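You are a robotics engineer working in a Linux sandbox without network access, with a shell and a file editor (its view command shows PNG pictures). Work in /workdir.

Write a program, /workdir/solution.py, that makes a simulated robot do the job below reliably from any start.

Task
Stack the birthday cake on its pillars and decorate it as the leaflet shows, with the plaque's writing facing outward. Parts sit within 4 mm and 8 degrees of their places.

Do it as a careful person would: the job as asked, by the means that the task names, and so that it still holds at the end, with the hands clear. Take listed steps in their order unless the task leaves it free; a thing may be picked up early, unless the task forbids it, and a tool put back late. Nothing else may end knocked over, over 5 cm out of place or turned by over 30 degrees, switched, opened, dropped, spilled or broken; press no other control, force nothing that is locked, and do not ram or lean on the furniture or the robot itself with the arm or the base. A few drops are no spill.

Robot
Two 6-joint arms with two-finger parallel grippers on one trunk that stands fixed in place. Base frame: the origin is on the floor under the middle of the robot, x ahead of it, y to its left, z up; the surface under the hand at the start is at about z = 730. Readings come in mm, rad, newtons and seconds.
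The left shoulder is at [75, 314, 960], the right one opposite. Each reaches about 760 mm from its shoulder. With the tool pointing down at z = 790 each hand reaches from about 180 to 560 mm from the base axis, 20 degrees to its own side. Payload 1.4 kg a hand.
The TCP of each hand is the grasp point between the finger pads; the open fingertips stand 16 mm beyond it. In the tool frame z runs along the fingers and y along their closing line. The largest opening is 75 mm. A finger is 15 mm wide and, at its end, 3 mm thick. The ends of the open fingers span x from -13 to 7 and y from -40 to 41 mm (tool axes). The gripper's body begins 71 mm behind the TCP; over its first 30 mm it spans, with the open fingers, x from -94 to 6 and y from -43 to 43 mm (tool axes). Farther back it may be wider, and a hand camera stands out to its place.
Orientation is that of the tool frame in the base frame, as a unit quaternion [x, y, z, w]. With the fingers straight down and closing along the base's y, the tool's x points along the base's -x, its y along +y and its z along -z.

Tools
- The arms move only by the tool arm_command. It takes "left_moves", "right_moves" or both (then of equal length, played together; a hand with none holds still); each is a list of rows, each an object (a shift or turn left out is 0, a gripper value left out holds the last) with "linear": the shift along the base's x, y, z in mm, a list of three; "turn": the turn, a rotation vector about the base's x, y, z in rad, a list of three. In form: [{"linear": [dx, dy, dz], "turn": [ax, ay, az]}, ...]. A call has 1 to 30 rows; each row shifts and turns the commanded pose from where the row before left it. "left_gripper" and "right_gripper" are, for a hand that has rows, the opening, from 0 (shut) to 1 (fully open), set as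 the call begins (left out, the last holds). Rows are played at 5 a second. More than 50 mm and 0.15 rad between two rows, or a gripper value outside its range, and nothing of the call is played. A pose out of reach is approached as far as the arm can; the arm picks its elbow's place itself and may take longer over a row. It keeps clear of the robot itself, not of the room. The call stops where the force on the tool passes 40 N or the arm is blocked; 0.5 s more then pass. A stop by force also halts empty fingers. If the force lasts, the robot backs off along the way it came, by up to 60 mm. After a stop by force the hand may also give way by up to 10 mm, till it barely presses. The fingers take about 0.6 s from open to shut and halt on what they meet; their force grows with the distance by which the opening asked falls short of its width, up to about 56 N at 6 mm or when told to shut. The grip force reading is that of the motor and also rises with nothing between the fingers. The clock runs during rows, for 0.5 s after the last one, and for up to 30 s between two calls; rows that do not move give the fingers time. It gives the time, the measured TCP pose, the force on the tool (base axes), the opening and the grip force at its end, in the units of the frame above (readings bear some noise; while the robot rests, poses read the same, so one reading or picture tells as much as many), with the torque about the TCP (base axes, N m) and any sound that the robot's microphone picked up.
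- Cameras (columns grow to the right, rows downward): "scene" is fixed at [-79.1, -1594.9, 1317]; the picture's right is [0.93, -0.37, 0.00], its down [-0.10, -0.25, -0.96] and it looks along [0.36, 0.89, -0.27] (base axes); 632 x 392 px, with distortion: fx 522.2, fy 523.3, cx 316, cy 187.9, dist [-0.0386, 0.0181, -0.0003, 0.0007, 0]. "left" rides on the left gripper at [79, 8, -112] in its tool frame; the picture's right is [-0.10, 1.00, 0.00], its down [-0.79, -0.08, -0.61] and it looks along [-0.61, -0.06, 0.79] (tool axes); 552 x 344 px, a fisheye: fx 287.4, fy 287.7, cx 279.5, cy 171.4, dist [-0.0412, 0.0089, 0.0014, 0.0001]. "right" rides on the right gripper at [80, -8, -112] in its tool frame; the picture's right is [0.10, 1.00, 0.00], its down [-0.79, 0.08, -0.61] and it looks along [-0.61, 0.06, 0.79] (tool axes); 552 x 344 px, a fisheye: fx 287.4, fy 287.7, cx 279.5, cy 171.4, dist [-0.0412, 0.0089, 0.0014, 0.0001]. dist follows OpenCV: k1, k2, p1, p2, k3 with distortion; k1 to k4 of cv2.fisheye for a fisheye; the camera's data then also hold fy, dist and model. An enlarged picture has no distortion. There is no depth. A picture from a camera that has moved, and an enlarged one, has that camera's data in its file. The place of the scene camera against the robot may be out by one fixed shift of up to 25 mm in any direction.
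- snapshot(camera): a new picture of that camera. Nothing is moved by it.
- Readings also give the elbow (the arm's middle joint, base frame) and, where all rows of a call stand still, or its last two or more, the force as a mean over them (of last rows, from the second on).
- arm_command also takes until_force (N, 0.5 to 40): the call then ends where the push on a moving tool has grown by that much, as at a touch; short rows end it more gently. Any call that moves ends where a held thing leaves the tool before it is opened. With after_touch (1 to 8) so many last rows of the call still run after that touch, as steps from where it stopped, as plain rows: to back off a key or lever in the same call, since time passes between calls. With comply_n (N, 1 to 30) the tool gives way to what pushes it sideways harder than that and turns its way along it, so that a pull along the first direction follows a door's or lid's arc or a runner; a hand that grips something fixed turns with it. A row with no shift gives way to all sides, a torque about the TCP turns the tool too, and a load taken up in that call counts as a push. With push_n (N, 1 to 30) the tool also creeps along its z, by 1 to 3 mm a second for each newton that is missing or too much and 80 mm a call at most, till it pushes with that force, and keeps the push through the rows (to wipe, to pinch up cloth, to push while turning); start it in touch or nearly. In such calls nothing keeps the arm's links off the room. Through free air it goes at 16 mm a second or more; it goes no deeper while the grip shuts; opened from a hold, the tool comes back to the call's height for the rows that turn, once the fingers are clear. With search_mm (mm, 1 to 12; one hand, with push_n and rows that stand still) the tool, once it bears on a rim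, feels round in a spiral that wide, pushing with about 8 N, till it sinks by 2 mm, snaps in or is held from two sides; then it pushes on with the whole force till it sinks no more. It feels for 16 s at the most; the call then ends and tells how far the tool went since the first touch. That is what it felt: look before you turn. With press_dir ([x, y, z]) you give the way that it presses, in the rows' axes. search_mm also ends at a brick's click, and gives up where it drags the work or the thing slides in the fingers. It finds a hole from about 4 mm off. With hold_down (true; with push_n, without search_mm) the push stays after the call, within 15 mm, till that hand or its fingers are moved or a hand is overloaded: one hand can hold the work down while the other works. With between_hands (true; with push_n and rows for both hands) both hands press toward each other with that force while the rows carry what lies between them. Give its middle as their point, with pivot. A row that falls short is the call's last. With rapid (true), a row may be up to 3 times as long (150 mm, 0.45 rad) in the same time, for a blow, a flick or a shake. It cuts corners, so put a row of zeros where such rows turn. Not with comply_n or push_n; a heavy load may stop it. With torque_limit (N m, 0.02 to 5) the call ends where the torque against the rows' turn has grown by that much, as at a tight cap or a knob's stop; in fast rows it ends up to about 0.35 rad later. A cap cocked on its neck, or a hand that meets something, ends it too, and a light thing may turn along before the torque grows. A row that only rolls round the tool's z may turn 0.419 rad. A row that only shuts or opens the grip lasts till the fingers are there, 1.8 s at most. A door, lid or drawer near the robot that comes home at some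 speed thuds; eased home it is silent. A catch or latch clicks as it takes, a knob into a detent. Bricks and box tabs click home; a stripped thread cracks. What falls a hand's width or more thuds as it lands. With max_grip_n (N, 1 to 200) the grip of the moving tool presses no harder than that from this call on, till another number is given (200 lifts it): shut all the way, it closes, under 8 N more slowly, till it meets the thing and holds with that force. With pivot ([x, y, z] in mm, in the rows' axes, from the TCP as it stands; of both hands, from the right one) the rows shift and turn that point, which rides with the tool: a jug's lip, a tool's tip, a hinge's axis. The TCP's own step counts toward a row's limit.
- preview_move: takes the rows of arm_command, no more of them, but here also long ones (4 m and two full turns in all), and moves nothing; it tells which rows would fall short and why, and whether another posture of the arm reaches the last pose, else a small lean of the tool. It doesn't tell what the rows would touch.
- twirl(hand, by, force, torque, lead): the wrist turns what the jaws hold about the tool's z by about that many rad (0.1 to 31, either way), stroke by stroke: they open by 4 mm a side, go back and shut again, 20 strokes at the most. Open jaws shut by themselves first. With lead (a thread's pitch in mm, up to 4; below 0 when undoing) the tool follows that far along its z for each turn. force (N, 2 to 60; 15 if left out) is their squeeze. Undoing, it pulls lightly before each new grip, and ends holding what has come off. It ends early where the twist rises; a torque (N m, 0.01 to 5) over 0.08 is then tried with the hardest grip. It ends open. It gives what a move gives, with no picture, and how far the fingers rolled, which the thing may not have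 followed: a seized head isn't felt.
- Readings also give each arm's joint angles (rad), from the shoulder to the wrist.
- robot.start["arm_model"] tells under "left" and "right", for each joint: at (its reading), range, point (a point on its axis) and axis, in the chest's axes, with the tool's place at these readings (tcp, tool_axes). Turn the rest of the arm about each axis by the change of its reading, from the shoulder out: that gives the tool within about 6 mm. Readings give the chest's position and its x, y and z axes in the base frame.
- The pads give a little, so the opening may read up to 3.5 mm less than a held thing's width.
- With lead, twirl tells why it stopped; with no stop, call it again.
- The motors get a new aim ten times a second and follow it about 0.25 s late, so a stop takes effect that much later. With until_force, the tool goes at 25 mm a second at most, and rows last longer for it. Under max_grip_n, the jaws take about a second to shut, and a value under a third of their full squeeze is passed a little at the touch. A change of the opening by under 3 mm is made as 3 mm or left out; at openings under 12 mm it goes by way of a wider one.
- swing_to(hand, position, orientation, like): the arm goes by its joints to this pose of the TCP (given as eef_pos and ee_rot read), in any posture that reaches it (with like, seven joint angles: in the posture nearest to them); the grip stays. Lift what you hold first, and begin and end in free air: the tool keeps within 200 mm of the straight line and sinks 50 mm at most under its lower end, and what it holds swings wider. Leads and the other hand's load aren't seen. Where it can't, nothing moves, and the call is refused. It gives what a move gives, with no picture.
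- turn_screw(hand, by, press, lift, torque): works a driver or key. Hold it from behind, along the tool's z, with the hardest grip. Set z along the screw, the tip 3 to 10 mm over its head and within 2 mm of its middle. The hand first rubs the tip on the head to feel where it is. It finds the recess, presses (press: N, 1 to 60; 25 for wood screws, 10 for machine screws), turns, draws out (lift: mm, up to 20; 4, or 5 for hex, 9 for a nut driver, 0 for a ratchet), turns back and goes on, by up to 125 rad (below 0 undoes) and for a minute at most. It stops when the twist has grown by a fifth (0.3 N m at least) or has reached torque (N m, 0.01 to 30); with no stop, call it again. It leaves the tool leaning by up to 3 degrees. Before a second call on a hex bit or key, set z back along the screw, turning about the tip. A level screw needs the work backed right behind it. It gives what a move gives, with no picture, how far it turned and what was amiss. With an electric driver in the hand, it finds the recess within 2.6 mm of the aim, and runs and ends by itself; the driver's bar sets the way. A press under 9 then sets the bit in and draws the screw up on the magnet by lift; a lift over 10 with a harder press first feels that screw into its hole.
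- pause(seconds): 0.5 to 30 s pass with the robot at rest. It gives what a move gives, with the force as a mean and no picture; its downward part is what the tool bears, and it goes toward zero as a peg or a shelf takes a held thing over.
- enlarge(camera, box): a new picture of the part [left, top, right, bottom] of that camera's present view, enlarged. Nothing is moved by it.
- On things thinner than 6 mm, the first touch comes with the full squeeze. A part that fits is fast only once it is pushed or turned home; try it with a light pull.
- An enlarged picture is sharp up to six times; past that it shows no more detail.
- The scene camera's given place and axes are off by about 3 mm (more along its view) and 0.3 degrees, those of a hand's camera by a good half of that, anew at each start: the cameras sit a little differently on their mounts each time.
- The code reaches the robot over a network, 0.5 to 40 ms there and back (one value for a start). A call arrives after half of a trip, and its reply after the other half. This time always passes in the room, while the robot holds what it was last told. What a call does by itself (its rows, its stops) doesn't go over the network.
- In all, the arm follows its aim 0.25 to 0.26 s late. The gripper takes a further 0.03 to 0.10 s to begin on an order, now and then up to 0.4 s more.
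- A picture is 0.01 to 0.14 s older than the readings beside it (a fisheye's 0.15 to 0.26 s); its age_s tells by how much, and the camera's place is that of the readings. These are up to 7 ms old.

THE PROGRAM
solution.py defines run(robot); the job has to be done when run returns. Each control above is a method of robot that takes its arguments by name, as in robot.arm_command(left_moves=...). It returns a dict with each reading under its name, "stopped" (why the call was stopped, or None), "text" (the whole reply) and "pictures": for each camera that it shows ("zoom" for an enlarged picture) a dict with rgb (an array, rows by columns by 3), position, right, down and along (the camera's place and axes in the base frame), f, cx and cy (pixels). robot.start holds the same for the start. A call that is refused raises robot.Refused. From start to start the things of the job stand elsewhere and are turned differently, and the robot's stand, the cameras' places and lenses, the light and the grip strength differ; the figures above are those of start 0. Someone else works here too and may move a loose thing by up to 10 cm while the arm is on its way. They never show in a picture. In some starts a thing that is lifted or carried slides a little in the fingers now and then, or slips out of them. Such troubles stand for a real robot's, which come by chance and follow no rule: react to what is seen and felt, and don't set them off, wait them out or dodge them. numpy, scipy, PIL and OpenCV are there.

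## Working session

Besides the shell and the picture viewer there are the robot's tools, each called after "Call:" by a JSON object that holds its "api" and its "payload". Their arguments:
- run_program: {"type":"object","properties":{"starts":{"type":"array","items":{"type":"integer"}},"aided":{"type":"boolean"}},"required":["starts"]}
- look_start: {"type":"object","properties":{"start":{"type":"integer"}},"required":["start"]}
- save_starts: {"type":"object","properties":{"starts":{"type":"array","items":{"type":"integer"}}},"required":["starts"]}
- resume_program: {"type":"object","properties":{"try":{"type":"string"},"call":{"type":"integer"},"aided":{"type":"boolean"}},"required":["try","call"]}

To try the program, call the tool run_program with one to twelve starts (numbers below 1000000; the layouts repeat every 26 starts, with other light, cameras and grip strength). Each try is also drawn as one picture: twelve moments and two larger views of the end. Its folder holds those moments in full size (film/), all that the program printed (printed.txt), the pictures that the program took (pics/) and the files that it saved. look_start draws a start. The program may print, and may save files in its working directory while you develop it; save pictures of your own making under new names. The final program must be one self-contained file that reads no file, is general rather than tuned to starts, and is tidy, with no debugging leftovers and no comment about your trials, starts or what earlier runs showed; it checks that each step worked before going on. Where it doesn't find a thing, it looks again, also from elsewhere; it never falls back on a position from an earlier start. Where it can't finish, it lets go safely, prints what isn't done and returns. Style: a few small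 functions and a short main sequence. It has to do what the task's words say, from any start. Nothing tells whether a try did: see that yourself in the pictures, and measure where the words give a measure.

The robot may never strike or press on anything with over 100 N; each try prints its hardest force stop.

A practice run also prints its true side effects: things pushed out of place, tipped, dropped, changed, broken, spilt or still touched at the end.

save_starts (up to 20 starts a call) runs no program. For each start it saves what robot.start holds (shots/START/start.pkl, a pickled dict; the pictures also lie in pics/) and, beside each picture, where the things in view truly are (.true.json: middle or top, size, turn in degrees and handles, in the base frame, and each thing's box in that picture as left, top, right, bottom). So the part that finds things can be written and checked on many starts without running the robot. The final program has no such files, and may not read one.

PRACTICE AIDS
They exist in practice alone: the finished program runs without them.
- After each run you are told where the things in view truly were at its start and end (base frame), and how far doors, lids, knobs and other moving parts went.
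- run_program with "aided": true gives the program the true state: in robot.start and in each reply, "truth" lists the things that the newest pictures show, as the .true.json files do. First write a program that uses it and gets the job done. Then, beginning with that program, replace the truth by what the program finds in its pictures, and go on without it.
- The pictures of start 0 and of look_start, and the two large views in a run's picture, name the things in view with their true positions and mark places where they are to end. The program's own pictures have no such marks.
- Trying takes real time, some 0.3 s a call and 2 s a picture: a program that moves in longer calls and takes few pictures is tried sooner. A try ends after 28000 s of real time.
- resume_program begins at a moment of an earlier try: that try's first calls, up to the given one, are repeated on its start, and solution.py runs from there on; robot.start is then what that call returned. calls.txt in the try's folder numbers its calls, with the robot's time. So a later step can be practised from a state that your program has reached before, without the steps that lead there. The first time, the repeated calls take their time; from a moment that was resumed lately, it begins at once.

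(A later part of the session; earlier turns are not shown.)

```bash
cd /workdir; ls; wc -l src/*.py; cat build.sh; cat src/1_base.py src/2_arm.py
```

```text
build.sh
pics
runs
shots
solution.py
src
start0
tools
view
  208 src/1_base.py
  248 src/2_arm.py
  231 src/3_vision.py
   93 src/4_models.py
  201 src/5_world.py
  246 src/6_parts.py
  112 src/7_slide.py
  152 src/8_tier.py
  103 src/9_main.py
 1594 total
#!/bin/bash
# build.sh [extra files]: joins the sources into solution.py
cat src/[1-9]_*.py "$@" > solution.py
import collections
import contextlib
import functools
import itertools

import cv2
import numpy as np
from scipy import ndimage
from scipy.spatial import ConvexHull
from scipy.spatial.transform import Rotation

UP = np.array([0.0, 0.0, 1.0])
inv, norm = np.linalg.inv, np.linalg.norm


class Trouble(Exception):
    """A step did not work."""


class Unreachable(Trouble):
    """No pose of the hand serves while things stand as they do."""


class Hopeless(Trouble):
    """Trying again would not help."""


class Moved(Trouble):
    """An arm has not met a thing where it was."""

    def __init__(self, arm, thing):
        super().__init__(f"the {thing.name} is not where it was")
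        self.arm, self.thing = arm, thing


# ---------------------------------------------------------------- geometry

def rot(vector):
    return cv2.Rodrigues(np.asarray(vector, float))[0]


def rotvec(R):
    return Rotation.from_matrix(R).as_rotvec()


def frame(p=(0, 0, 0), R=np.eye(3)):
    T = np.eye(4)
    T[:3, :3], T[:3, 3] = R, p
    return T


def apply(T, X):
    return np.asarray(X, float) @ T[:3, :3].T + T[:3, 3]


def polar(radius, degrees, z=0.0):
    return np.array([radius * np.cos(np.radians(degrees)), radius * np.sin(np.radians(degrees)), z])


def bearing(vector):
    return np.degrees(np.arctan2(vector[1], vector[0]))


def turned(degrees):
    return rot(UP * np.radians(degrees))


def pointing(azimuth, pitch, roll=0.0):
    """Tool axes: fingers pitched up from straight down toward the azimuth (degrees)."""
    return Rotation.from_euler("ZYZ", [azimuth, 180 - pitch, roll], degrees=True).as_matrix()


def raised(T, height):
    return frame(UP * height) @ T


def between(A, B, s):
    return frame(A[:3, 3] + s * (B[:3, 3] - A[:3, 3]), rot(s * rotvec(B[:3, :3] @ A[:3, :3].T)) @ A[:3, :3])


def glide(A, B, step):
    """Poses from A to B, at most `step` mm apart."""
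    return [between(A, B, s) for s in np.linspace(0, 1, max(4, int(norm(A[:3, 3] - B[:3, 3]) / step) + 2))]


def eased(path):
    """The path with a last short step, which makes for a gentle stop."""
    return path if len(path) < 2 else [*path[:-1], 0.25 * path[-2] + 0.75 * path[-1], path[-1]]


def difference(A, B):
    """Shift and turn that take pose B to pose A."""
    return np.r_[A[:3, 3] - B[:3, 3], rotvec(A[:3, :3] @ B[:3, :3].T)]


class Belief:
    """Kalman state shared by the arms' joint errors and the poses of all things."""

    def __init__(self):
        self.x, self.P = np.zeros(0), np.zeros((0, 0))

    def add(self, sigma):
        index = len(self.x) + np.arange(len(sigma))
        self.x, self.P = np.pad(self.x, (0, len(sigma))), np.pad(self.P, (0, len(sigma)))
        self.reset(index, sigma)
        return index

    def reset(self, index, sigma):
        self.x[index], self.P[index], self.P[:, index] = 0, 0, 0
        self.loosen(index, sigma)

    def loosen(self, index, sigma, keep=1.0):
        self.x[index] *= keep
        self.P[index] *= np.reshape(keep, (-1, 1))
        self.P[:, index] *= keep
        self.P[index, index] += np.square(sigma)

    def save(self):
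        return self.x.copy(), self.P.copy()

    def restore(self, state):
        self.x, self.P = state[0].copy(), state[1].copy()

    def update(self, prior, H, residual, weight):
        """One pass of an iterated update; `prior` is the state before the first pass."""
        x, P = prior
        self.P = np.linalg.solve(np.eye(len(x)) + P @ (H.T * weight) @ H, P)
        self.x = x + self.P @ (H.T @ (weight * (residual + H @ (self.x - x))))


class Solid:
    """A convex piece of a thing. Its colours tell its outline in a picture, true to `sigma` mm."""

    def __init__(self, points, colours="", sigma=0.3):
        self.points, self.colours, self.sigma = np.asarray(points, float), colours.split(), sigma
        self.centre = self.points.mean(0)
        self.radius = norm(self.points - self.centre, axis=1).max()
        self.planes = None
        if np.ptp(self.points, axis=0).min() > 0:
            self.planes = np.unique(ConvexHull(self.points).equations.round(4), axis=0)

    def distance(self, X):
        return (X @ self.planes[:, :3].T + self.planes[:, 3]).max(-1)

    def hides(self, eye, X, margin):
        """Which sight lines from the eye to the points X pass through this solid?"""
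        length = norm(X - eye, axis=1)
        start = self.planes[:, :3] @ eye + self.planes[:, 3] - margin
        slope = (X - eye) @ self.planes[:, :3].T / length[:, None] + 1e-12
        enter = np.where(slope < 0, -start / slope, 0).max(1)
        leave = np.where(slope > 0, -start / slope, np.inf).min(1)
        return (enter < leave) & (leave > 0) & (enter < length - 4 * margin)


def lathe(profile, centre=(0, 0, 0)):
    """Points of a round body from (height, radius) pairs."""
    angles = np.linspace(0, 360, 20 + int(max(r for _, r in profile) / 2), endpoint=False)
    rings = [ring for a, b in zip(profile, profile[1:]) for ring in np.linspace(a, b, int(abs(a[0] - b[0]) / 20) + 2)[1:]]
    return np.array([polar(r, a, z) + centre for z, r in profile[:1] + rings for a in angles])


def box(x, y, z):
    return np.array(list(itertools.product(x, y, z)), float)


def wire(*corners):
    """Points along the edges of the convex body with these corners."""
    corners = np.concatenate(corners)
    edges = {pair for face in ConvexHull(corners).simplices for pair in itertools.combinations(sorted(face), 2)}
    return np.concatenate([np.linspace(corners[a], corners[b], int(norm(corners[a] - corners[b]) / 12) + 2) for a, b in edges])


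class Thing:
    """A rigid body whose pose on its parent (a thing, an arm or the room) is part of the belief.

    Its marks (point, colour, radius) are the spots by which it is found in a picture.
    """

    def __init__(self, belief, name, solids=(), marks=()):
        self.belief, self.name, self.solids, self.marks = belief, name, list(solids), list(marks)
        self.index = belief.add([0] * 6)
        self.parent, self.base = None, np.eye(4)

    def put(self, parent, base, sigma):
        self.parent, self.base = parent, base
        self.belief.reset(self.index, sigma)
        return self

    def loosen(self, sigma, about=(0, 0, 0)):
        """Allow for a shift, and for a turn about that point of the thing."""
        spread = np.block([[np.eye(3), np.cross(about, np.eye(3)).T], [np.zeros((3, 3)), np.eye(3)]]) * sigma
        self.belief.P[np.ix_(self.index, self.index)] += spread @ spread.T

    def local(self):
        x = self.belief.x[self.index]
        return self.base @ frame(x[:3], rot(x[3:]))

    def pose(self):
        return self.parent.pose() @ self.local() if self.parent else self.local()

    def twists(self):
        """How each state moves the body: velocity at the base origin above, spin below."""
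        J = self.parent.twists() if self.parent else np.zeros((6, len(self.belief.x)))
        T = self.pose()
        axes = (T @ inv(self.local()) @ self.base)[:3, :3]
        J[:3, self.index[:3]], J[3:, self.index[3:]] = axes, axes
        J[:3, self.index[3:]] = np.cross(T[:3, 3], axes.T).T
        return J


# ---------------------------------------------------------------- arms

WRIST, EYE = np.array([[-44, 0, -186], [79, 0, -112]])


def finger(side):
    """A finger's tip, whose outline tells where the camera sits on the hand, its middle and its root."""
    tip, neck, knee = box([-4, 6.85], [0, 2.4], [14.6]), box([-19, 6.9], [0, 5.35], [-2]), box([-38], [0, 14], [-25])
    pieces = wire(tip, neck), wire(neck, knee, box([-38, 7], [0, 28], [-55])), wire(knee, box([-94, 7], [0, 28], [-55, -71]))
    return [Solid(piece * [1, side, 1], colours, 0.2) for piece, colours in zip(pieces, ("dark", "", ""))]


def palm():
    return [Solid(wire(box([-94, 6], [-45, 45], [-60, -101]))), Solid(lathe([(-101, 36), (-205, 38)], (-44, 0, 0)))]


def camera_on_stalk():
    return [Solid(wire(box([-10], [-10, 10], [-122, -145]), box([72, 108], [-25, 25], [-113, -147])))]


class Arm:
    """One arm. Its poses are true ones: the readings plus the errors of its joints and base that the pictures show."""

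    OFFSET = np.array([9, 14, 14, 55, 32, 45]) / 1000
    STIFFNESS = np.array([80, 80, 80, 10, 10, 10]) * 1000
    DRIFT = np.array([4, 4, 5, 7, 7, 8]) / 1000
    NOISE = np.array([2, 4, 6.5, 3.8, 3.5, 3.5]) / 1000
    USED = [0, 1, 3, 4, 5, 6]
    WORKING = np.array([0.04, 0.85, 1.35, 0.9, np.pi / 2, 0])  # in this posture the errors cancel at the fingertips

    def __init__(self, robot, side, belief):
        self.robot, self.side, self.belief = robot, side, belief
        model, chest = robot.start["arm_model"][side], np.array(robot.start["chest position"])
        self.zero, self.range, self.points, self.axes = (np.array(model[key])[self.USED]
                                                         for key in ("at", "range", "point", "axis"))
        self.points, self.axes = self.points + chest, self.axes / norm(self.axes, axis=1)[:, None]
        self.rest = frame(model["tcp"] + chest, Rotation.from_matrix(np.array(model["tool_axes"]).T).as_matrix())
        self.offset, self.drift, self.shift = belief.add(self.OFFSET), belief.add(self.DRIFT), belief.add([40] * 3)
        H = np.zeros((3, len(belief.x)))
        H[:, self.offset], H[:, self.shift] = self.jacobian(self.WORKING)[:3], np.eye(3)
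        belief.update(belief.save(), H, np.zeros(3), np.full(3, 1 / 2 ** 2))
        self.camera = Thing(belief, "camera", camera_on_stalk()).put(self, np.eye(4), [2] * 3 + [0.003] * 3)
        self.body = [Thing(belief, "hand", solids).put(self, np.eye(4), [0] * 6)
                     for solids in (finger(1), finger(-1), palm())]
        self.sag, self.way, self.play = np.zeros(6), np.zeros(6), np.array([7.5, 25, 17, 17, 14, 15]) / 1000
        self.q = self.zero
        self.read(robot.start)
        self.synchronise()

    def chain(self, q, true=True):
        """The tool's pose and the joints' points and axes at these joint readings."""
        errors = self.belief.x * true
        R, t, points, axes = np.eye(3), errors[self.shift], [], []
        for point, axis, angle in zip(self.points, self.axes, q + errors[self.offset] + errors[self.drift] - self.zero):
            points.append(R @ point + t)
            axes.append(R @ axis)
            turn = rot(axis * angle)
            t, R = t + R @ (point - turn @ point), R @ turn
        return frame(t, R) @ self.rest, np.array(points), np.array(axes)

    def fk(self, q):
        return self.chain(q)[0]

    def as_read(self, q):
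        return self.chain(q, true=False)[0]

    def jacobian(self, q, at=None):
        T, points, axes = self.chain(q)
        return np.r_[np.cross(axes, (T[:3, 3] if at is None else at) - points).T, axes.T]

    def pose(self):
        return self.fk(self.q)

    def twists(self):
        J = np.zeros((6, len(self.belief.x)))
        J[:, self.offset] = J[:, self.drift] = self.jacobian(self.q, np.zeros(3))
        J[:3, self.shift] = np.eye(3)
        return J

    def joints(self, T, seed=None):
        """The joint readings that put the tool at T, or None if it is out of reach."""
        weight, q = np.array([1, 1, 1, 200, 200, 200]), self.q if seed is None else seed
        for _ in range(25):
            miss = weight * difference(T, self.fk(q))
            if norm(miss) < 0.05:
                return q if np.all((q > self.range[:, 0] + 0.06) & (q < self.range[:, 1] - 0.06)) and q[2] < 2.7 else None
            J = weight[:, None] * self.jacobian(q)
            step = np.linalg.solve(J.T @ J + 10 * np.eye(6), J.T @ miss)
            q = q + step * min(1, 0.4 / np.abs(step).max())
            q[2] = max(q[2], 0.45)
        return None

    def posture(self, T):
        """The joint readings for T, wherever the arm is now."""
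        azimuth = self.azimuth(apply(T, WRIST))
        x, y, z = turned(-azimuth) @ T[:3, 2]
        seeds = [np.array([np.radians(azimuth) * self.axes[0, 2], 0.7, 1.4, 0.9 - np.arctan2(x, -z), np.arccos(side), roll])
                 for side in (y, -y) for roll in (0, 1.4, -1.4)]
        return self.joints(T, min(seeds, key=lambda q: norm(difference(T, self.fk(q))[3:])))

    def read(self, reply):
        get = lambda key: np.array(reply[f"{self.side}_{key}"])
        q, weight = get("joint angles")[self.USED], np.array([4, 4, 4, 700, 700, 700])
        miss = difference(frame(get("eef_pos"), Rotation.from_quat(get("ee_rot")).as_matrix()), self.as_read(q))
        J = weight[:, None] * self.jacobian(q)
        q = q + np.linalg.solve(J.T @ J + 1e6 * np.eye(6), J.T @ (weight * miss))
        keep = np.exp(-np.abs(q - self.q) / 0.2)
        self.belief.loosen(self.drift, self.DRIFT * np.sqrt(1 - keep ** 2), keep)
        self.q, self.width, self.force = q, float(get("gripper_width")), get("wrist_force")
        self.body[0].base, self.body[1].base = frame([0, self.width / 2, 0]), frame([0, -self.width / 2, 0])

    def azimuth(self, point):
        """The direction from this arm's base to the point, in degrees."""
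        return bearing(point - self.points[0])

    def synchronise(self):
        """Make the commanded pose the present one."""
        self.command, T = self.q, self.as_read(self.q)
        with contextlib.suppress(self.robot.Refused):
            self.read(self.robot.swing_to(hand=self.side, position=T[:3, 3].tolist(),
                                          orientation=Rotation.from_matrix(T[:3, :3]).as_quat().tolist()))

    def follow(self, path, learn=True):
        """Lead the joints through a path, each one ahead by its friction's dead band, which is learnt.

        A joint that is to stay is told the middle of its band, where no noise stirs it.
        """
        commands, last, lag, start = [], self.q, self.command - self.q, self.q
        for q in path:
            self.way = np.sign(q - last) * (np.abs(q - last) > 3e-4)
            new = self.sag + self.way * self.play
            if np.abs(new - lag).max() > 0.01:
                commands.append(last + lag + 0.8 * (new - lag))
            commands.append(q + new)
            last, lag = q, new
        drive({self: commands + commands[-1:] * 2})
        if learn:
            surprise = np.clip(path[-1] - self.q, -0.012, 0.012) * np.abs(self.way)
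            pulled = (self.way * (self.q - start) > 0.002) | (self.way * surprise > 0)
            self.sag = self.sag + 0.2 * surprise * pulled
            self.play = self.play + 0.12 * self.way * surprise * pulled

    def line(self, poses, step, q=None):
        """Joint readings along straight lines through the poses, or None if that is out of reach."""
        q = self.q if q is None else q
        path, T = [], self.fk(q)
        for goal in poses:
            gap = difference(goal, T)
            n = int(max(norm(gap[:3]) / step, norm(gap[3:]) / 0.12)) + 1
            for s in np.arange(1, n + 1) / n:
                q = self.joints(between(T, goal, s), q)
                if q is None:
                    return None
                path.append(q)
            T = goal
        return path

    def move(self, *poses, step=35.0, learn=True):
        path = self.line(poses, step)
        if path is None:
            raise Trouble(f"the {self.side} arm cannot reach")
        self.follow(eased(path), learn)

    def slant(self, point):
        """The way in which a point rises when only the shoulder turns, per mm of height."""
        way = self.jacobian(self.q, point)[:3, 1]
        return way / way[2]

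    def nudge(self, goal, point, learn=True):
        """One fine step toward the goal, by those joints that gain more than their scatter costs.

        `point` (tool frame) is the spot that counts. Returns False if no step would help.
        """
        T, weight = self.pose(), np.diag([1, 1, 0.4, 40, 40, 30])
        weight[:2, 2] = -self.slant(apply(T, point))[:2]
        miss = difference(goal @ frame(point), T @ frame(point))
        J = weight @ self.jacobian(self.q, apply(T, point))
        scatter, best = (self.NOISE * norm(J, axis=0)) ** 2, (norm(weight @ miss) ** 2, np.zeros(6))
        for used in itertools.product([0, 1], repeat=6):
            step = np.linalg.solve((J * used).T @ (J * used) + 60 * np.eye(6), (J * used).T @ weight @ miss)
            cost = norm(J @ step - weight @ miss) ** 2 + scatter @ used
            if cost < best[0] - 1e-6:
                best = cost, step
        if best[1].any():
            n = int(norm(miss[:3]) / 4) + 1
            self.follow([self.q + best[1] * k / n for k in range(1, n + 1)], learn)
        return best[1].any()

    def settle(self, goal, point=(0, 0, 0), tries=4):
        """Nudge until no step would help. Returns False if none was needed."""
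        return sum(1 for _ in itertools.takewhile(lambda _: self.nudge(goal, point), range(tries))) > 0

    def strained(self, poses, point, force):
        """Commands that take the tool through the poses while it exerts the force at that point of it."""
        path, commands = [self.q], []
        for T in poses:
            path.append(self.joints(T, path[-1]))
            if path[-1] is None:
                raise Trouble(f"the {self.side} arm cannot reach")
        self.way, path = np.clip((path[4] - path[1]) / 0.002, -1, 1), path[1:2] * 2 + path[1:] + path[-1:] * 2
        for last, q in zip(path[:1] + path, path):
            self.way = np.clip(self.way + (q - last) / 0.005 * (len(commands) > 5), -1, 1)
            J = self.jacobian(q, apply(self.fk(q), point))[:3]
            commands.append(q + self.sag + self.way * self.play + J.T @ force / self.STIFFNESS)
        return commands + np.outer(np.clip(1 - np.arange(1, len(path) + 1) / 4, 0, 1), self.command - commands[0])

    def haul(self, start, goal, point, force, step=5.0):
        drive({self: self.strained(glide(start, goal, step), point, force)})

    def shake(self):
        """Stir the joints that steer the tool sideways within their dead bands, so that they give way to it."""
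        stir = 0.8 * self.play * [[1, 0, 0, 1, 1, 0], [-1, 0, 0, 1, -1, 0]]
        middle, self.way = self.command - self.way * np.abs(stir[0]) / 0.8, self.way * (stir[0] == 0)
        drive({self: [middle + sign * way for way in stir for sign in (1, 1, -1, -1)] + [middle] * 2})

    def relax(self):
        self.haul(self.pose(), self.pose(), np.zeros(3), np.zeros(3))

    def load(self, point):
        """The force with which the tool pushes at that point of it, told by how far the joints trail."""
        J = self.jacobian(self.q, apply(self.pose(), point))[:3]
        trail = self.command - self.q - self.sag - self.way * self.play
        return np.linalg.lstsq((J / self.STIFFNESS / self.play).T, trail / self.play)[0]

    def grip(self, width, force=200):
        drive({self: [self.command] * 4}, **{f"{self.side}_gripper": min(width / 75, 1.0)}, max_grip_n=force)


def drive(plans, **options):
    """Play the joint commands planned for one arm, or for both in step."""
    rows = []
    for commands in zip(*plans.values()):
        steps = np.array([difference(arm.as_read(q), arm.as_read(arm.command)) for arm, q in zip(plans, commands)])
        n = int(max(norm(steps[:, :3], axis=1).max() / 49, norm(steps[:, 3:], axis=1).max() / 0.145)) + 1
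        rows += [[{"linear": step[:3], "turn": step[3:]} for step in (steps / n).tolist()]] * n
        for arm, q in zip(plans, commands):
            arm.command = q
    for start in range(0, len(rows), 30):
        moves = {f"{arm.side}_moves": [row[k] for row in rows[start:start + 30]] for k, arm in enumerate(plans)}
        reply = arm.robot.arm_command(**moves, **options)
        for arm in plans:
            arm.read(reply)
        if reply["stopped"] or "out of reach" in reply["text"]:
            for arm in plans:
                arm.synchronise()
            raise Trouble(f"an arm was stopped ({reply['stopped'] or 'out of reach'})")
```

```bash
cd /workdir; cat src/7_slide.py src/8_tier.py
```

```text
# ---------------------------------------------------------------- sliding things over the table

def dragged(pose, seat, shifts):
    """Where the large tier's middle ends, and how far it is turned, when the pillar in that seat makes the shifts."""
    handle, angle = apply(pose, seat)[:2] + shifts, np.full(len(shifts), np.radians(bearing(pose[:3, :3] @ seat)))
    radius, friction_radius = norm(seat), 112
    for _ in range(10):
        sideways = np.cos(angle) * shifts[:, 1] - np.sin(angle) * shifts[:, 0]
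        angle = angle + radius * sideways / 10 / (radius ** 2 + friction_radius ** 2)
    return handle - radius * np.c_[np.cos(angle), np.sin(angle)], (np.degrees(angle) - bearing(seat) + 180) % 360 - 180


def best_drag(cake, seat, goal, yaw):
    """The shift of a pillar that brings the large tier nearest to the goal and yaw: (miss, shift, new pose)."""
    shifts = box(np.arange(-250, 251, 5), np.arange(-120, 121, 5), [0])
    middles, yaws = dragged(cake.pose(), seat, shifts[:, :2])
    misses = norm(np.c_[(middles - goal) / [12, 12], (yaws - yaw) / 6], axis=1)
    k = misses.argmin()
    return misses[k], shifts[k], frame([*middles[k], cake.pose()[2, 3]], turned(yaws[k]))


def free_spot(bench, wish):
    """The spot nearest to the wish where the large tier's board is clear of the stand, the tray and the block."""
    spots = box(np.arange(-10, 121, 5), np.arange(-80, 81, 5), [TABLE + 10]) + [*wish, 0]
    gaps = [thing.solids[0].distance(apply(inv(thing.pose()), spots)) for thing in (bench.stand, bench.tray, bench.block)]
    return spots[np.argmin(norm(spots[:, :2] - wish, axis=1) + 5 * np.maximum(0, 158 - np.min(gaps, 0))), :2]


def drag(bench, arm, pillar, seat, goal, yaw):
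    """Draw the large tier along by the pillar in the hand, stretch by stretch."""
    cake, start, peg, force = bench.cake, arm.pose(), pillar.local()[:3, 3], 7.0
    for _ in range(8):
        shift = best_drag(cake, seat, goal, yaw)[1]
        if norm(shift) < 13:
            return
        before, way = pillar.pose()[:3, 3], shift / norm(shift)
        here = frame((before - apply(start, peg)) * [1, 1, 0]) @ start
        try:
            arm.haul(here, frame(way * min(norm(shift), 70)) @ here, peg, force * way - UP)
        finally:
            moved = (pillar.pose()[:3, 3] - before) * [1, 1, 0]
            (middle,), (angle,) = dragged(cake.pose(), seat, moved[None, :2])
            cake.put(None, frame([*middle, TABLE + 90], turned(angle)), [4, 4, 0.4, 0, 0, 0]).loosen([0, 0, 0, 0, 0, 0.1], seat)
        force = np.clip(arm.load(peg) @ way, 5, 11) if norm(moved) > 20 else force + 0.5
        confirm(bench, View(arm, cake.pose()[:3, 3], 130), cake)
        print('   drag', shift, moved, arm.load(peg), np.round([*middle, angle]), cake.pose()[:2, 3], round(bearing(cake.pose()[:3, 0])))  # dev


def slide_cake(bench, wish, yaw, handles=3):
    """Slide the large tier toward that spot and yaw, by so many of its pillars in turn."""
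    arm, cake, goal = bench.right, bench.cake, free_spot(bench, wish)
    pillars = [pillar for pillar in bench.pillars if pillar.parent is cake and bench.tier.parent is not cake]
    for _ in range(handles if pillars else 0):
        if norm([*(cake.pose()[:2, 3] - goal) / 12, (bearing(cake.pose()[:3, 0]) - yaw) / 6]) < 1.6:
            return
        put_back(bench, arm)
        park(bench, bench.left)
        pillar = min(pillars, key=lambda pillar: best_drag(cake, pillar.base[:3, 3], goal, yaw)[0])
        seat = pillar.base[:3, 3]
        pitch, taking, _ = choose(bench, arm, pillar, best_drag(cake, seat, goal, yaw)[2] @ frame(seat), bench.group(cake))
        grasp(bench, arm, pillar, taking, pitch)
        try:
            drag(bench, arm, pillar, seat, goal, yaw)
        finally:
            let_go(bench, arm, pillar, cake, seat)


def shove(bench, thing, goal, force):
    """Draw the stand to the goal, with the open fingers cupped round the top edge of it or of the tier on it."""
    arm, stand, point = bench.right, bench.stand, np.array([5, 0, 1.0])
    way = lambda: (np.r_[goal, 0] - thing.pose()[:3, 3]) * [1, 1, 0]

    def stride():
        """The next stretch of the way, bent round the large tier."""
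        step = way() * min(1, 60 / norm(way()))
        radial = (thing.pose()[:3, 3] + step - bench.cake.pose()[:3, 3]) * [1, 1, 0]
        return step + radial * max(0, 215 / norm(radial) - 1)

    def pose(gap, pitch, skew):
        away = bearing(-stride()) + skew
        return frame(thing.pose()[:3, 3] + polar(50.5 + gap, away, -3), pointing(away, pitch)) @ frame(-point)

    def merit(pitch, skew):
        ends = pose(10, pitch, skew), frame(way()) @ pose(0, pitch, skew)
        return min(rate(arm, room, T, 30, T[:3, 3]) for T in ends) - pitch / 10 - skew ** 2 / 100

    if norm(way()) < 16:
        return
    park(bench, bench.left)
    arm.grip(70)
    room = Clearance(bench, arm, but=[thing, stand])
    lean = max(itertools.product(range(10, 50, 5), (0, 12, -12, 24, -24)), key=lambda lean: merit(*lean))
    approach(bench, arm, thing, raised(pose(10, *lean), 30))
    arm.move(pose(8, *lean), step=8)
    watch(bench, arm, stand, thing.pose()[:3, 3], 90)
    bench.homes.setdefault(stand, (None, stand.pose()[:3, 3]))
    for _ in range(8):
        if norm(way()) < 12:
            break
        start, ahead = pose(0, *lean), stride() / norm(stride())
        poses = glide(arm.pose(), start, 2) + glide(start, frame(stride()) @ start, 5)
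        drive({arm: arm.strained(poses, point, force * (ahead - UP * np.tan(np.radians(lean[0]))))})
        moved = (apply(arm.pose(), point) - apply(start, point)) * [1, 1, 0]
        stand.put(None, frame(moved) @ stand.pose(), [4, 4, 0.3, 0, 0, 0.06])
        confirm(bench, View(arm, thing.pose()[:3, 3], 90), stand)
        print('   shove', lean, moved, arm.load(point), stand.pose()[:2, 3], round(bearing(stand.pose()[:3, 0])))  # dev
    arm.relax()
    arm.move(frame(-10 * arm.pose()[:3, 0] * [1, 1, 0] + 5 * UP) @ arm.pose(), raised(arm.pose(), 45), step=8)
    if norm(way()) > 25:
        raise Trouble("the stand does not follow the hand")


# ---------------------------------------------------------------- carrying the small tier

class Slot:
    """A hand turned on its side. The plate's rim lies on its lower finger, and the upper one keeps it there.

    The fingers never shut on the plate, as they would crush it.
    """

    GAP, SLOPE, SQUEEZE = 14.0, 30, 2.2

    def __init__(self, arm, angle, roll, swing, weight):
        R = pointing(angle + 180, 90 - self.SLOPE, roll)
        lower = -np.sign(R[2, 1])
        self.arm, self.outward, self.weight, self.engaged = arm, polar(1, angle), weight, False
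        self.point = np.array([-2, lower * self.GAP / 2, 7])
        self.on_tier = frame(polar(84, angle, PLATE_BOTTOM), rot(-lower * R[:, 1] * np.radians(swing)) @ R) @ frame(-self.point)

    def pose(self, tier, out):
        return frame(tier.pose()[:3, 3] + out * self.outward) @ self.on_tier

    def contact(self):
        return apply(self.arm.pose(), self.point)

    def holds(self, tier):
        """Is the lower finger's tip under the plate?"""
        tip = apply(inv(tier.pose()) @ self.arm.pose(), [1.5, self.point[1], 14.6])
        print('   tip', self.arm.side, round(norm(tip[:2]), 1), round(tip[2] - PLATE_BOTTOM, 1), end='')  # dev
        return norm(tip[:2]) < 82 and tip[2] < PLATE_BOTTOM + 2

    def enter(self, bench):
        arm, tier = self.arm, bench.tier
        arm.grip(24)
        approach(bench, arm, tier, self.pose(tier, 45))
        self.engaged = True
        for out in (22, 10, 2):
            arm.move(self.pose(tier, out), step=5)
            fits = watch(bench, arm, tier, self.contact() - 30 * self.outward, 70)
            print('   slot', arm.side, out, difference(arm.pose(), self.pose(tier, out))[:3], round(fits.get(tier, 0), 2), end='')  # dev
            if fits.get(tier, 0) < 0.5:
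                raise Trouble("the small tier is not where it should be")
            arm.settle(self.pose(tier, out), self.point)
            print(' ->', difference(arm.pose(), self.pose(tier, out))[:3])  # dev
        arm.grip(self.GAP)

    def plan(self, contact, turn, steps, share):
        """Commands that bring the rim's place to that point, with the hand turned by so many degrees."""
        goal = frame(contact, turned(turn) @ self.on_tier[:3, :3]) @ frame(-self.point)
        poses = [between(self.arm.pose(), goal, s) for s in np.linspace(0, 1, steps)]
        return self.arm.strained(poses, self.point, share[0] * self.weight * UP - share[1] * self.SQUEEZE * turned(turn) @ self.outward)

    def loosen(self):
        self.arm.relax()
        self.arm.grip(22)

    def leave(self):
        self.arm.move(frame(40 * self.outward) @ self.arm.pose(), step=5)


def bear(bench, slots, goal, step=6.0, share=(1, 1), learn=True):
    """Carry the small tier on both hands to the goal, then look where it is.

    `share` is the part of its weight that the hands bear, and of their push toward each other.
    """
    tier = bench.tier
    before = np.array([slot.contact() for slot in slots])
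    aims = apply(goal @ inv(tier.pose()), before)
    turn = bearing(aims[0] - aims[1]) - bearing(slots[0].outward)
    steps = max(4, int(norm(aims - before, axis=1).max() / step) + 2)
    try:
        drive({slot.arm: slot.plan(aim, turn, steps, share) for slot, aim in zip(slots, aims)})
    finally:
        after = np.array([slot.contact() for slot in slots])
        old, new = (ends[0] - ends[1] for ends in (before, after))
        motion = frame(after.mean(0), rot(np.cross(old, new) / norm(old) / norm(new))) @ frame(-before.mean(0))
        tier.put(None, motion @ tier.pose(), [4, 4, 4, 0.03, 0.03, 0.005])
    print('  bear', (after - aims).round(1).tolist(), 'gap', round(norm(new), 1), 'load', [slot.arm.load(slot.point).round(1).tolist() for slot in slots])  # dev
    fits = []
    for slot, aim, reached in zip(slots, aims, after):
        slot.weight = np.clip(slot.weight + learn * 0.05 * (aim - reached)[2], 1.5, 4.5)
        view, prior, obstacles = View(slot.arm, tier.pose()[:3, 3] - 50 * UP, 130), bench.belief.save(), bench.obstacles()
        match(view, [tier], obstacles, prior, 9)
        fits.append(track(view, [tier] + bench.group(bench.cake), obstacles, prior).get(tier, 0))
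    print(np.round(100 * np.array(fits)), tier.pose()[:3, 3], np.degrees(rotvec(tier.pose()[:3, :3])), [slot.holds(tier) for slot in slots])  # dev
    if max(fits) < 0.4:
        raise Hopeless("the small tier is no longer on the hands")


def rest_on(bench, support, seat):
    bench.found.discard(bench.tier)
    bench.tier.put(support, frame(seat), [1.2, 1.2, 0.5, 0.005, 0.005, 0.02])


def take_up(bench, slots):
    """Lift the small tier a little, its studs still in the stand, and set it down again unless both hands have it."""
    tier, start = bench.tier, bench.tier.pose()
    bench.found.add(tier.put(None, start, NUDGED))
    for height, share in ((0, 0.3), (10, 1)):
        bear(bench, slots, raised(start, height), 3, (share, 1), learn=height > 0)
        if not all(slot.holds(tier) for slot in slots):
            bear(bench, slots, start, 3, (0, 0.4), learn=False)
            rest_on(bench, bench.stand, bench.homes[tier][1])
            raise Trouble("a finger is not under the small tier's plate")
    bear(bench, slots, raised(start, 25), 3)


def land(bench, slots, support, seat):
    """Carry the small tier over to the support and lower its studs into their sockets."""
    tier = bench.tier
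    place = lambda height: raised(support.pose() @ frame(seat), height)
    studs = lambda: apply(tier.pose() - place(0), np.array(PILLAR_SEATS) - 74 * UP)
    bear(bench, slots, raised(frame(tier.pose()[:3, 3], turned(bearing(tier.pose()[:3, 0]))), max(0, 38 - studs()[:, 2].mean())))
    bear(bench, slots, raised(between(tier.pose(), place(38), 0.5), max(0, studs()[:, 2].mean() - 38) / 2))
    bear(bench, slots, place(38))
    for _ in range(4):
        for _ in range(4):
            bear(bench, slots, place(22), 3, learn=False)
            print('   studs', studs().round(1).tolist())  # dev
            if norm(studs()[:, :2], axis=1).max() < 2:
                break
        bear(bench, slots, place(4), 3, learn=False)
        print('   studs', studs().round(1).tolist())  # dev
        if studs()[:, 2].max() < 10:
            bear(bench, slots, place(-1), 3, (0, 0.4), learn=False)
            print('   studs', studs().round(1).tolist())  # dev
            return rest_on(bench, support, seat)
    raise Trouble("the small tier's studs do not find their sockets")


def stack(bench):
    """Lift the small tier off its stand with both hands and set it on the pillars, or else back on the stand."""
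    tier, slots = bench.tier, [Slot(bench.right, -76, 90, -22, 2.5), Slot(bench.left, 104, -90, -15, 3.3)]
    try:
        for slot in slots:
            slot.enter(bench)
        take_up(bench, slots)
        land(bench, slots, bench.cake, UP * (PILLAR_HEIGHT - PLATE_BOTTOM))
    except Trouble as trouble:
        if tier.parent is None and not isinstance(trouble, Hopeless):
            land(bench, slots, *bench.homes[tier])
        raise
    finally:
        for action in (Slot.loosen, Slot.leave):
            for slot in slots:
                with contextlib.suppress(Trouble):
                    if slot.engaged:
                        action(slot)
    fits = [watch(bench, slot.arm, tier, tier.pose()[:3, 3] - 60 * UP, 130).get(tier, 0) for slot in slots]
    print('  stacked', np.round(100 * np.array(fits)), bench.belief.x[tier.index] * [1, 1, 1, 57, 57, 57])  # dev
    if max(fits) < 0.5:
        raise Hopeless("the small tier does not sit on the pillars")
```

```bash
cd /workdir; cat src/9_main.py; cat tools/dev.py tools/log.py tools/run9.py
```

```text
# ---------------------------------------------------------------- the job
# The large tier stands beyond the reach of the hands, so it is slid to where each step can be done: (spot, yaw).

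FOR_PILLARS, FOR_ROSES, FOR_PLAQUE = ([430, -35], 0), ([350, -20], -3), ([435, -35], 0)
FOR_STACKING, STAND_BESIDE = [312, -65], [205, -73]


def survey(bench):
    for arm, things in ((bench.left, (bench.tray, bench.cake)), (bench.right, (bench.cake, bench.stand, bench.block))):
        for thing in things:
            find(bench, arm, thing)
    bench.beyond.base = frame([450, bench.block.pose()[1, 3], TABLE])
    bench.found.add(bench.beyond)


def set_part(bench, arm, name, support, seat, station=None):
    """Set a part into its seat; if that is out of reach, slide the large tier to the station for the next try."""
    try:
        transfer(bench, arm, name, support, seat)
    except Unreachable:
        if station:
            slide_cake(bench, *station)
        raise


def draw_nearer(bench, pillars):
    """Slide the large tier nearer by the pillars that it has so far; one pillar alone turns it as well."""
    x, y = bench.cake.pose()[:2, 3]
    slide_cake(bench, *[([x - 75, y], -15, 1), ([x - 75, (y - 35) / 2], 0, 1), FOR_ROSES][pillars - 1])


def set_tier(bench):
    """Bring both tiers to where the two hands reach them together, and stack them."""
    slide_cake(bench, FOR_STACKING, bearing(bench.tier.pose()[:3, 0]))
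    shove(bench, bench.tier, bench.cake.pose()[:2, 3] + STAND_BESIDE, 3.5)
    stack(bench)


def return_stand(bench):
    if bench.stand in bench.homes:
        find(bench, bench.right, bench.stand)
        shove(bench, bench.stand, bench.homes[bench.stand][1][:2], 1.0)


def leaflet(bench):
    """The steps in order: what each one is, whether later ones depend on it, and how it is done."""
    left, right, cake, tier = bench.left, bench.right, bench.cake, bench.tier
    yield "finding the things", True, survey, ()
    for number, seat in enumerate(PILLAR_SEATS[::-1], 1):
        yield f"pillar {number}", True, set_part, (right, "pillar", cake, seat, FOR_PILLARS)
        yield f"drawing the cake nearer by pillar {number}", False, draw_nearer, (number,)
    for colour, seats in ROSE_SEATS.items():
        for number, seat in enumerate(seats, 1):
            yield f"{colour} rose {number}", False, set_part, (left, f"{colour} rose", cake, seat, FOR_ROSES)
    yield "the plaque", False, set_part, (right, "plaque", cake, PLAQUE_SEAT, FOR_PLAQUE)
    yield "the small tier", True, set_tier, ()
    yield "the crown", False, set_part, (left, "crown", tier, np.zeros(3))
    for number, seat in enumerate(CANDLE_SEATS, 1):
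        yield f"candle {number}", False, set_part, (left, "candle", tier, seat)
    yield "putting the stand back", False, return_stand, ()


def persist(bench, step, *args, tries=7):
    """Do a step. After a mishap the hands withdraw, what has been moved is sought, and the step is taken up again."""
    for left in reversed(range(tries)):
        try:
            return step(bench, *args)
        except Trouble as trouble:
            print('TROUBLE', repr(trouble))  # dev
            withdraw(bench, bench.left)
            withdraw(bench, bench.right)
            if isinstance(trouble, Hopeless) or not left:
                raise
            if isinstance(trouble, Moved):
                find(bench, trouble.arm, trouble.thing)


def clear_hands(bench):
    """Put back what a hand still holds, open both hands and take them away."""
    for arm in (bench.left, bench.right):
        with contextlib.suppress(Trouble):
            persist(bench, put_back, arm, tries=3)
        with contextlib.suppress(Trouble):
            for part in bench.held(arm):
                arm.grip(HOLDS[part.name].opening)
                part.put(None, part.pose(), LOST)
            persist(bench, park, arm, tries=3)


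def run(robot):
    bench, blocked = Bench(robot), False
    for words, needed, step, args in leaflet(bench):
        try:
            if blocked:
                raise Hopeless("an earlier step is missing")
            persist(bench, step, *args)
        except Trouble as trouble:
            print(f"Not done: {words}: {trouble}")
            blocked = blocked or needed
            clear_hands(bench)
    clear_hands(bench)
def overlay(view, things, obstacles, scale=1):
    im = np.clip(np.exp(view.log) - 8, 0, 255)
    im = np.ascontiguousarray(np.clip(im[..., ::-1] * min(2.0, 215 / np.percentile(im, 99)), 0, 255).astype(np.uint8))
    if scale != 1: im = cv2.resize(im, None, fx=scale, fy=scale, interpolation=cv2.INTER_CUBIC)
    px = lambda uv: np.int32(np.round(((uv + 0.5) * scale - 0.5) * 16))
    for t, s, p, n in outlines(view, things, obstacles):
        for uv in view.project(apply(t.pose(), p)): cv2.circle(im, tuple(px(uv)), 10, (0, 255, 0), -1, cv2.LINE_AA, 4)
    return im


# ---- development logging
import pickle as _pickle
np.set_printoptions(precision=1, suppress=True, linewidth=200)
SHOTS, MARKS, CURRENT = [], {}, {}
def _all(b): return b.things + [t for a in (b.left, b.right) for t in a.body + [a.camera]] + [b.left, b.right]
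def _state(b, dtype=float):
    A = _all(b); used = np.flatnonzero(np.diag(b.belief.P) > 0)
    return dict(x=b.belief.x.copy(), used=used, P=b.belief.P[np.ix_(used, used)].astype(dtype), found=[A.index(t) for t in b.found],
                things=[(A.index(t.parent) if t.parent else None, t.base) for t in A[:-2]],
                arms=[{k: v for k, v in vars(a).items() if k not in ('robot', 'belief', 'camera', 'body')} for a in A[-2:]])
def _start(robot):
    start = {k: v for k, v in robot.start.items() if k != 'truth'}
    start['pictures'] = {c: dict(p, rgb=p['rgb'].shape) for c, p in start['pictures'].items()}
    return start
def _rebuild(robot, start, s):
    robot.start = dict(start, pictures={c: dict(p, rgb=np.zeros(p['rgb'], np.uint8)) for c, p in start['pictures'].items()})
    keep = Arm.synchronise; Arm.synchronise = lambda self: None
    b = Bench(robot); Arm.synchronise = keep; A = _all(b)
    b.belief.x, b.found = s['x'].copy(), {A[k] for k in s['found']}
    b.belief.P[:] = 0; b.belief.P[np.ix_(s['used'], s['used'])] = s['P']
    for t, (p, base) in zip(A, s['things']): t.parent, t.base = (None if p is None else A[p]), base
    for a, d in zip(A[-2:], s['arms']): vars(a).update(d)
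    return b
_init = Bench.__init__
def _bench_init(self, robot): _init(self, robot); CURRENT['bench'] = self
Bench.__init__ = _bench_init
_take = View.take
def _view_take(self, picture, q=None):
    _take(self, picture, q); b = CURRENT['bench']
    if q is None:
        self.n = len(SHOTS)
        SHOTS.append(dict(side=self.arm.side, f=self.f, c=self.c, dist=self.dist, on_tool=self.on_tool, prior=_state(b, np.float32),
                          image=cv2.imencode('.png', picture['rgb'])[1]))
View.take = _view_take
_track = track
def track(view, things, obstacles, prior, *a, **k):
    fits = _track(view, things, obstacles, prior, *a, **k)
    im = overlay(view, things, obstacles); n = view.n; A = _all(CURRENT['bench'])
    SHOTS[n].update(things=[A.index(t) for t in things], fits={A.index(t): v for t, v in fits.items()}, x=view.arm.belief.x.copy())
    cv2.putText(im, f"{n} " + " ".join(f"{t.name[:2]}{v:.1f}" for t, v in list(fits.items())[:8]), (4, im.shape[0] - 6), cv2.FONT_HERSHEY_SIMPLEX, 0.5, (0, 255, 255), 1)
    cv2.imwrite(f"ov_{n:03d}.jpg", im); print(f'[{n}]', end='')
    return fits
def dump():
    _pickle.dump((_start(CURRENT['bench'].left.robot), SHOTS), open('shots.pkl', 'wb'))
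def truth(robot, name, camera='scene'):
    return [(t['centre'], t['yaw'], t['tilt']) for t in robot.snapshot(camera=camera).get('truth', []) if name in t['name']]
def mark(b, name):
    """checkpoint for resumed tries"""
    robot = b.left.robot; r = robot.pause(seconds=0.5)
    MARKS[name] = dict(_state(b), clock=r['clock'], start=_start(robot))
    _pickle.dump(MARKS, open('marks.pkl', 'wb')); print('MARK', name, r['clock'])
def restore(robot):
    import base64, zlib
    s = _pickle.loads(zlib.decompress(base64.b64decode(STATE)))
    return _rebuild(robot, s['start'], s)
def tr(bench):
    t=bench.left.robot.snapshot(camera='scene').get('truth',[]); print('  TRUE',[(x['name'][:5],x['centre'],x['yaw']+90) for x in t if 'tier' in x['name']])
import builtins as _b
_LOG=[]
def print(*a,**k):
    text=' '.join(map(str,a))+k.get('end','\n'); _LOG.append(text)
    if text.startswith(('Not done','CRASH','TROUBLE')): _b.print(text,end='')
    if text.startswith(('MARK','END')): open('log.txt','w').write(''.join(_LOG))
_leaflet=leaflet
def leaflet(bench):
    go='FROM' not in globals()
    for item in _leaflet(bench):
        if go:
            print('STEP',item[0]); yield item; mark(bench,item[0].replace(' ','_'))
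            if item[0].replace(' ','_')==globals().get('UNTIL'): return
        go=go or item[0].replace(' ','_')==FROM
_run=run
def run(robot):
    global Bench
    import traceback
    if 'STATE' in globals():
        b=restore(robot); Bench=lambda r:b
    try: _run(robot)
    except Exception as e: print('CRASH',traceback.format_exc())
    finally: dump(); print('END')
```

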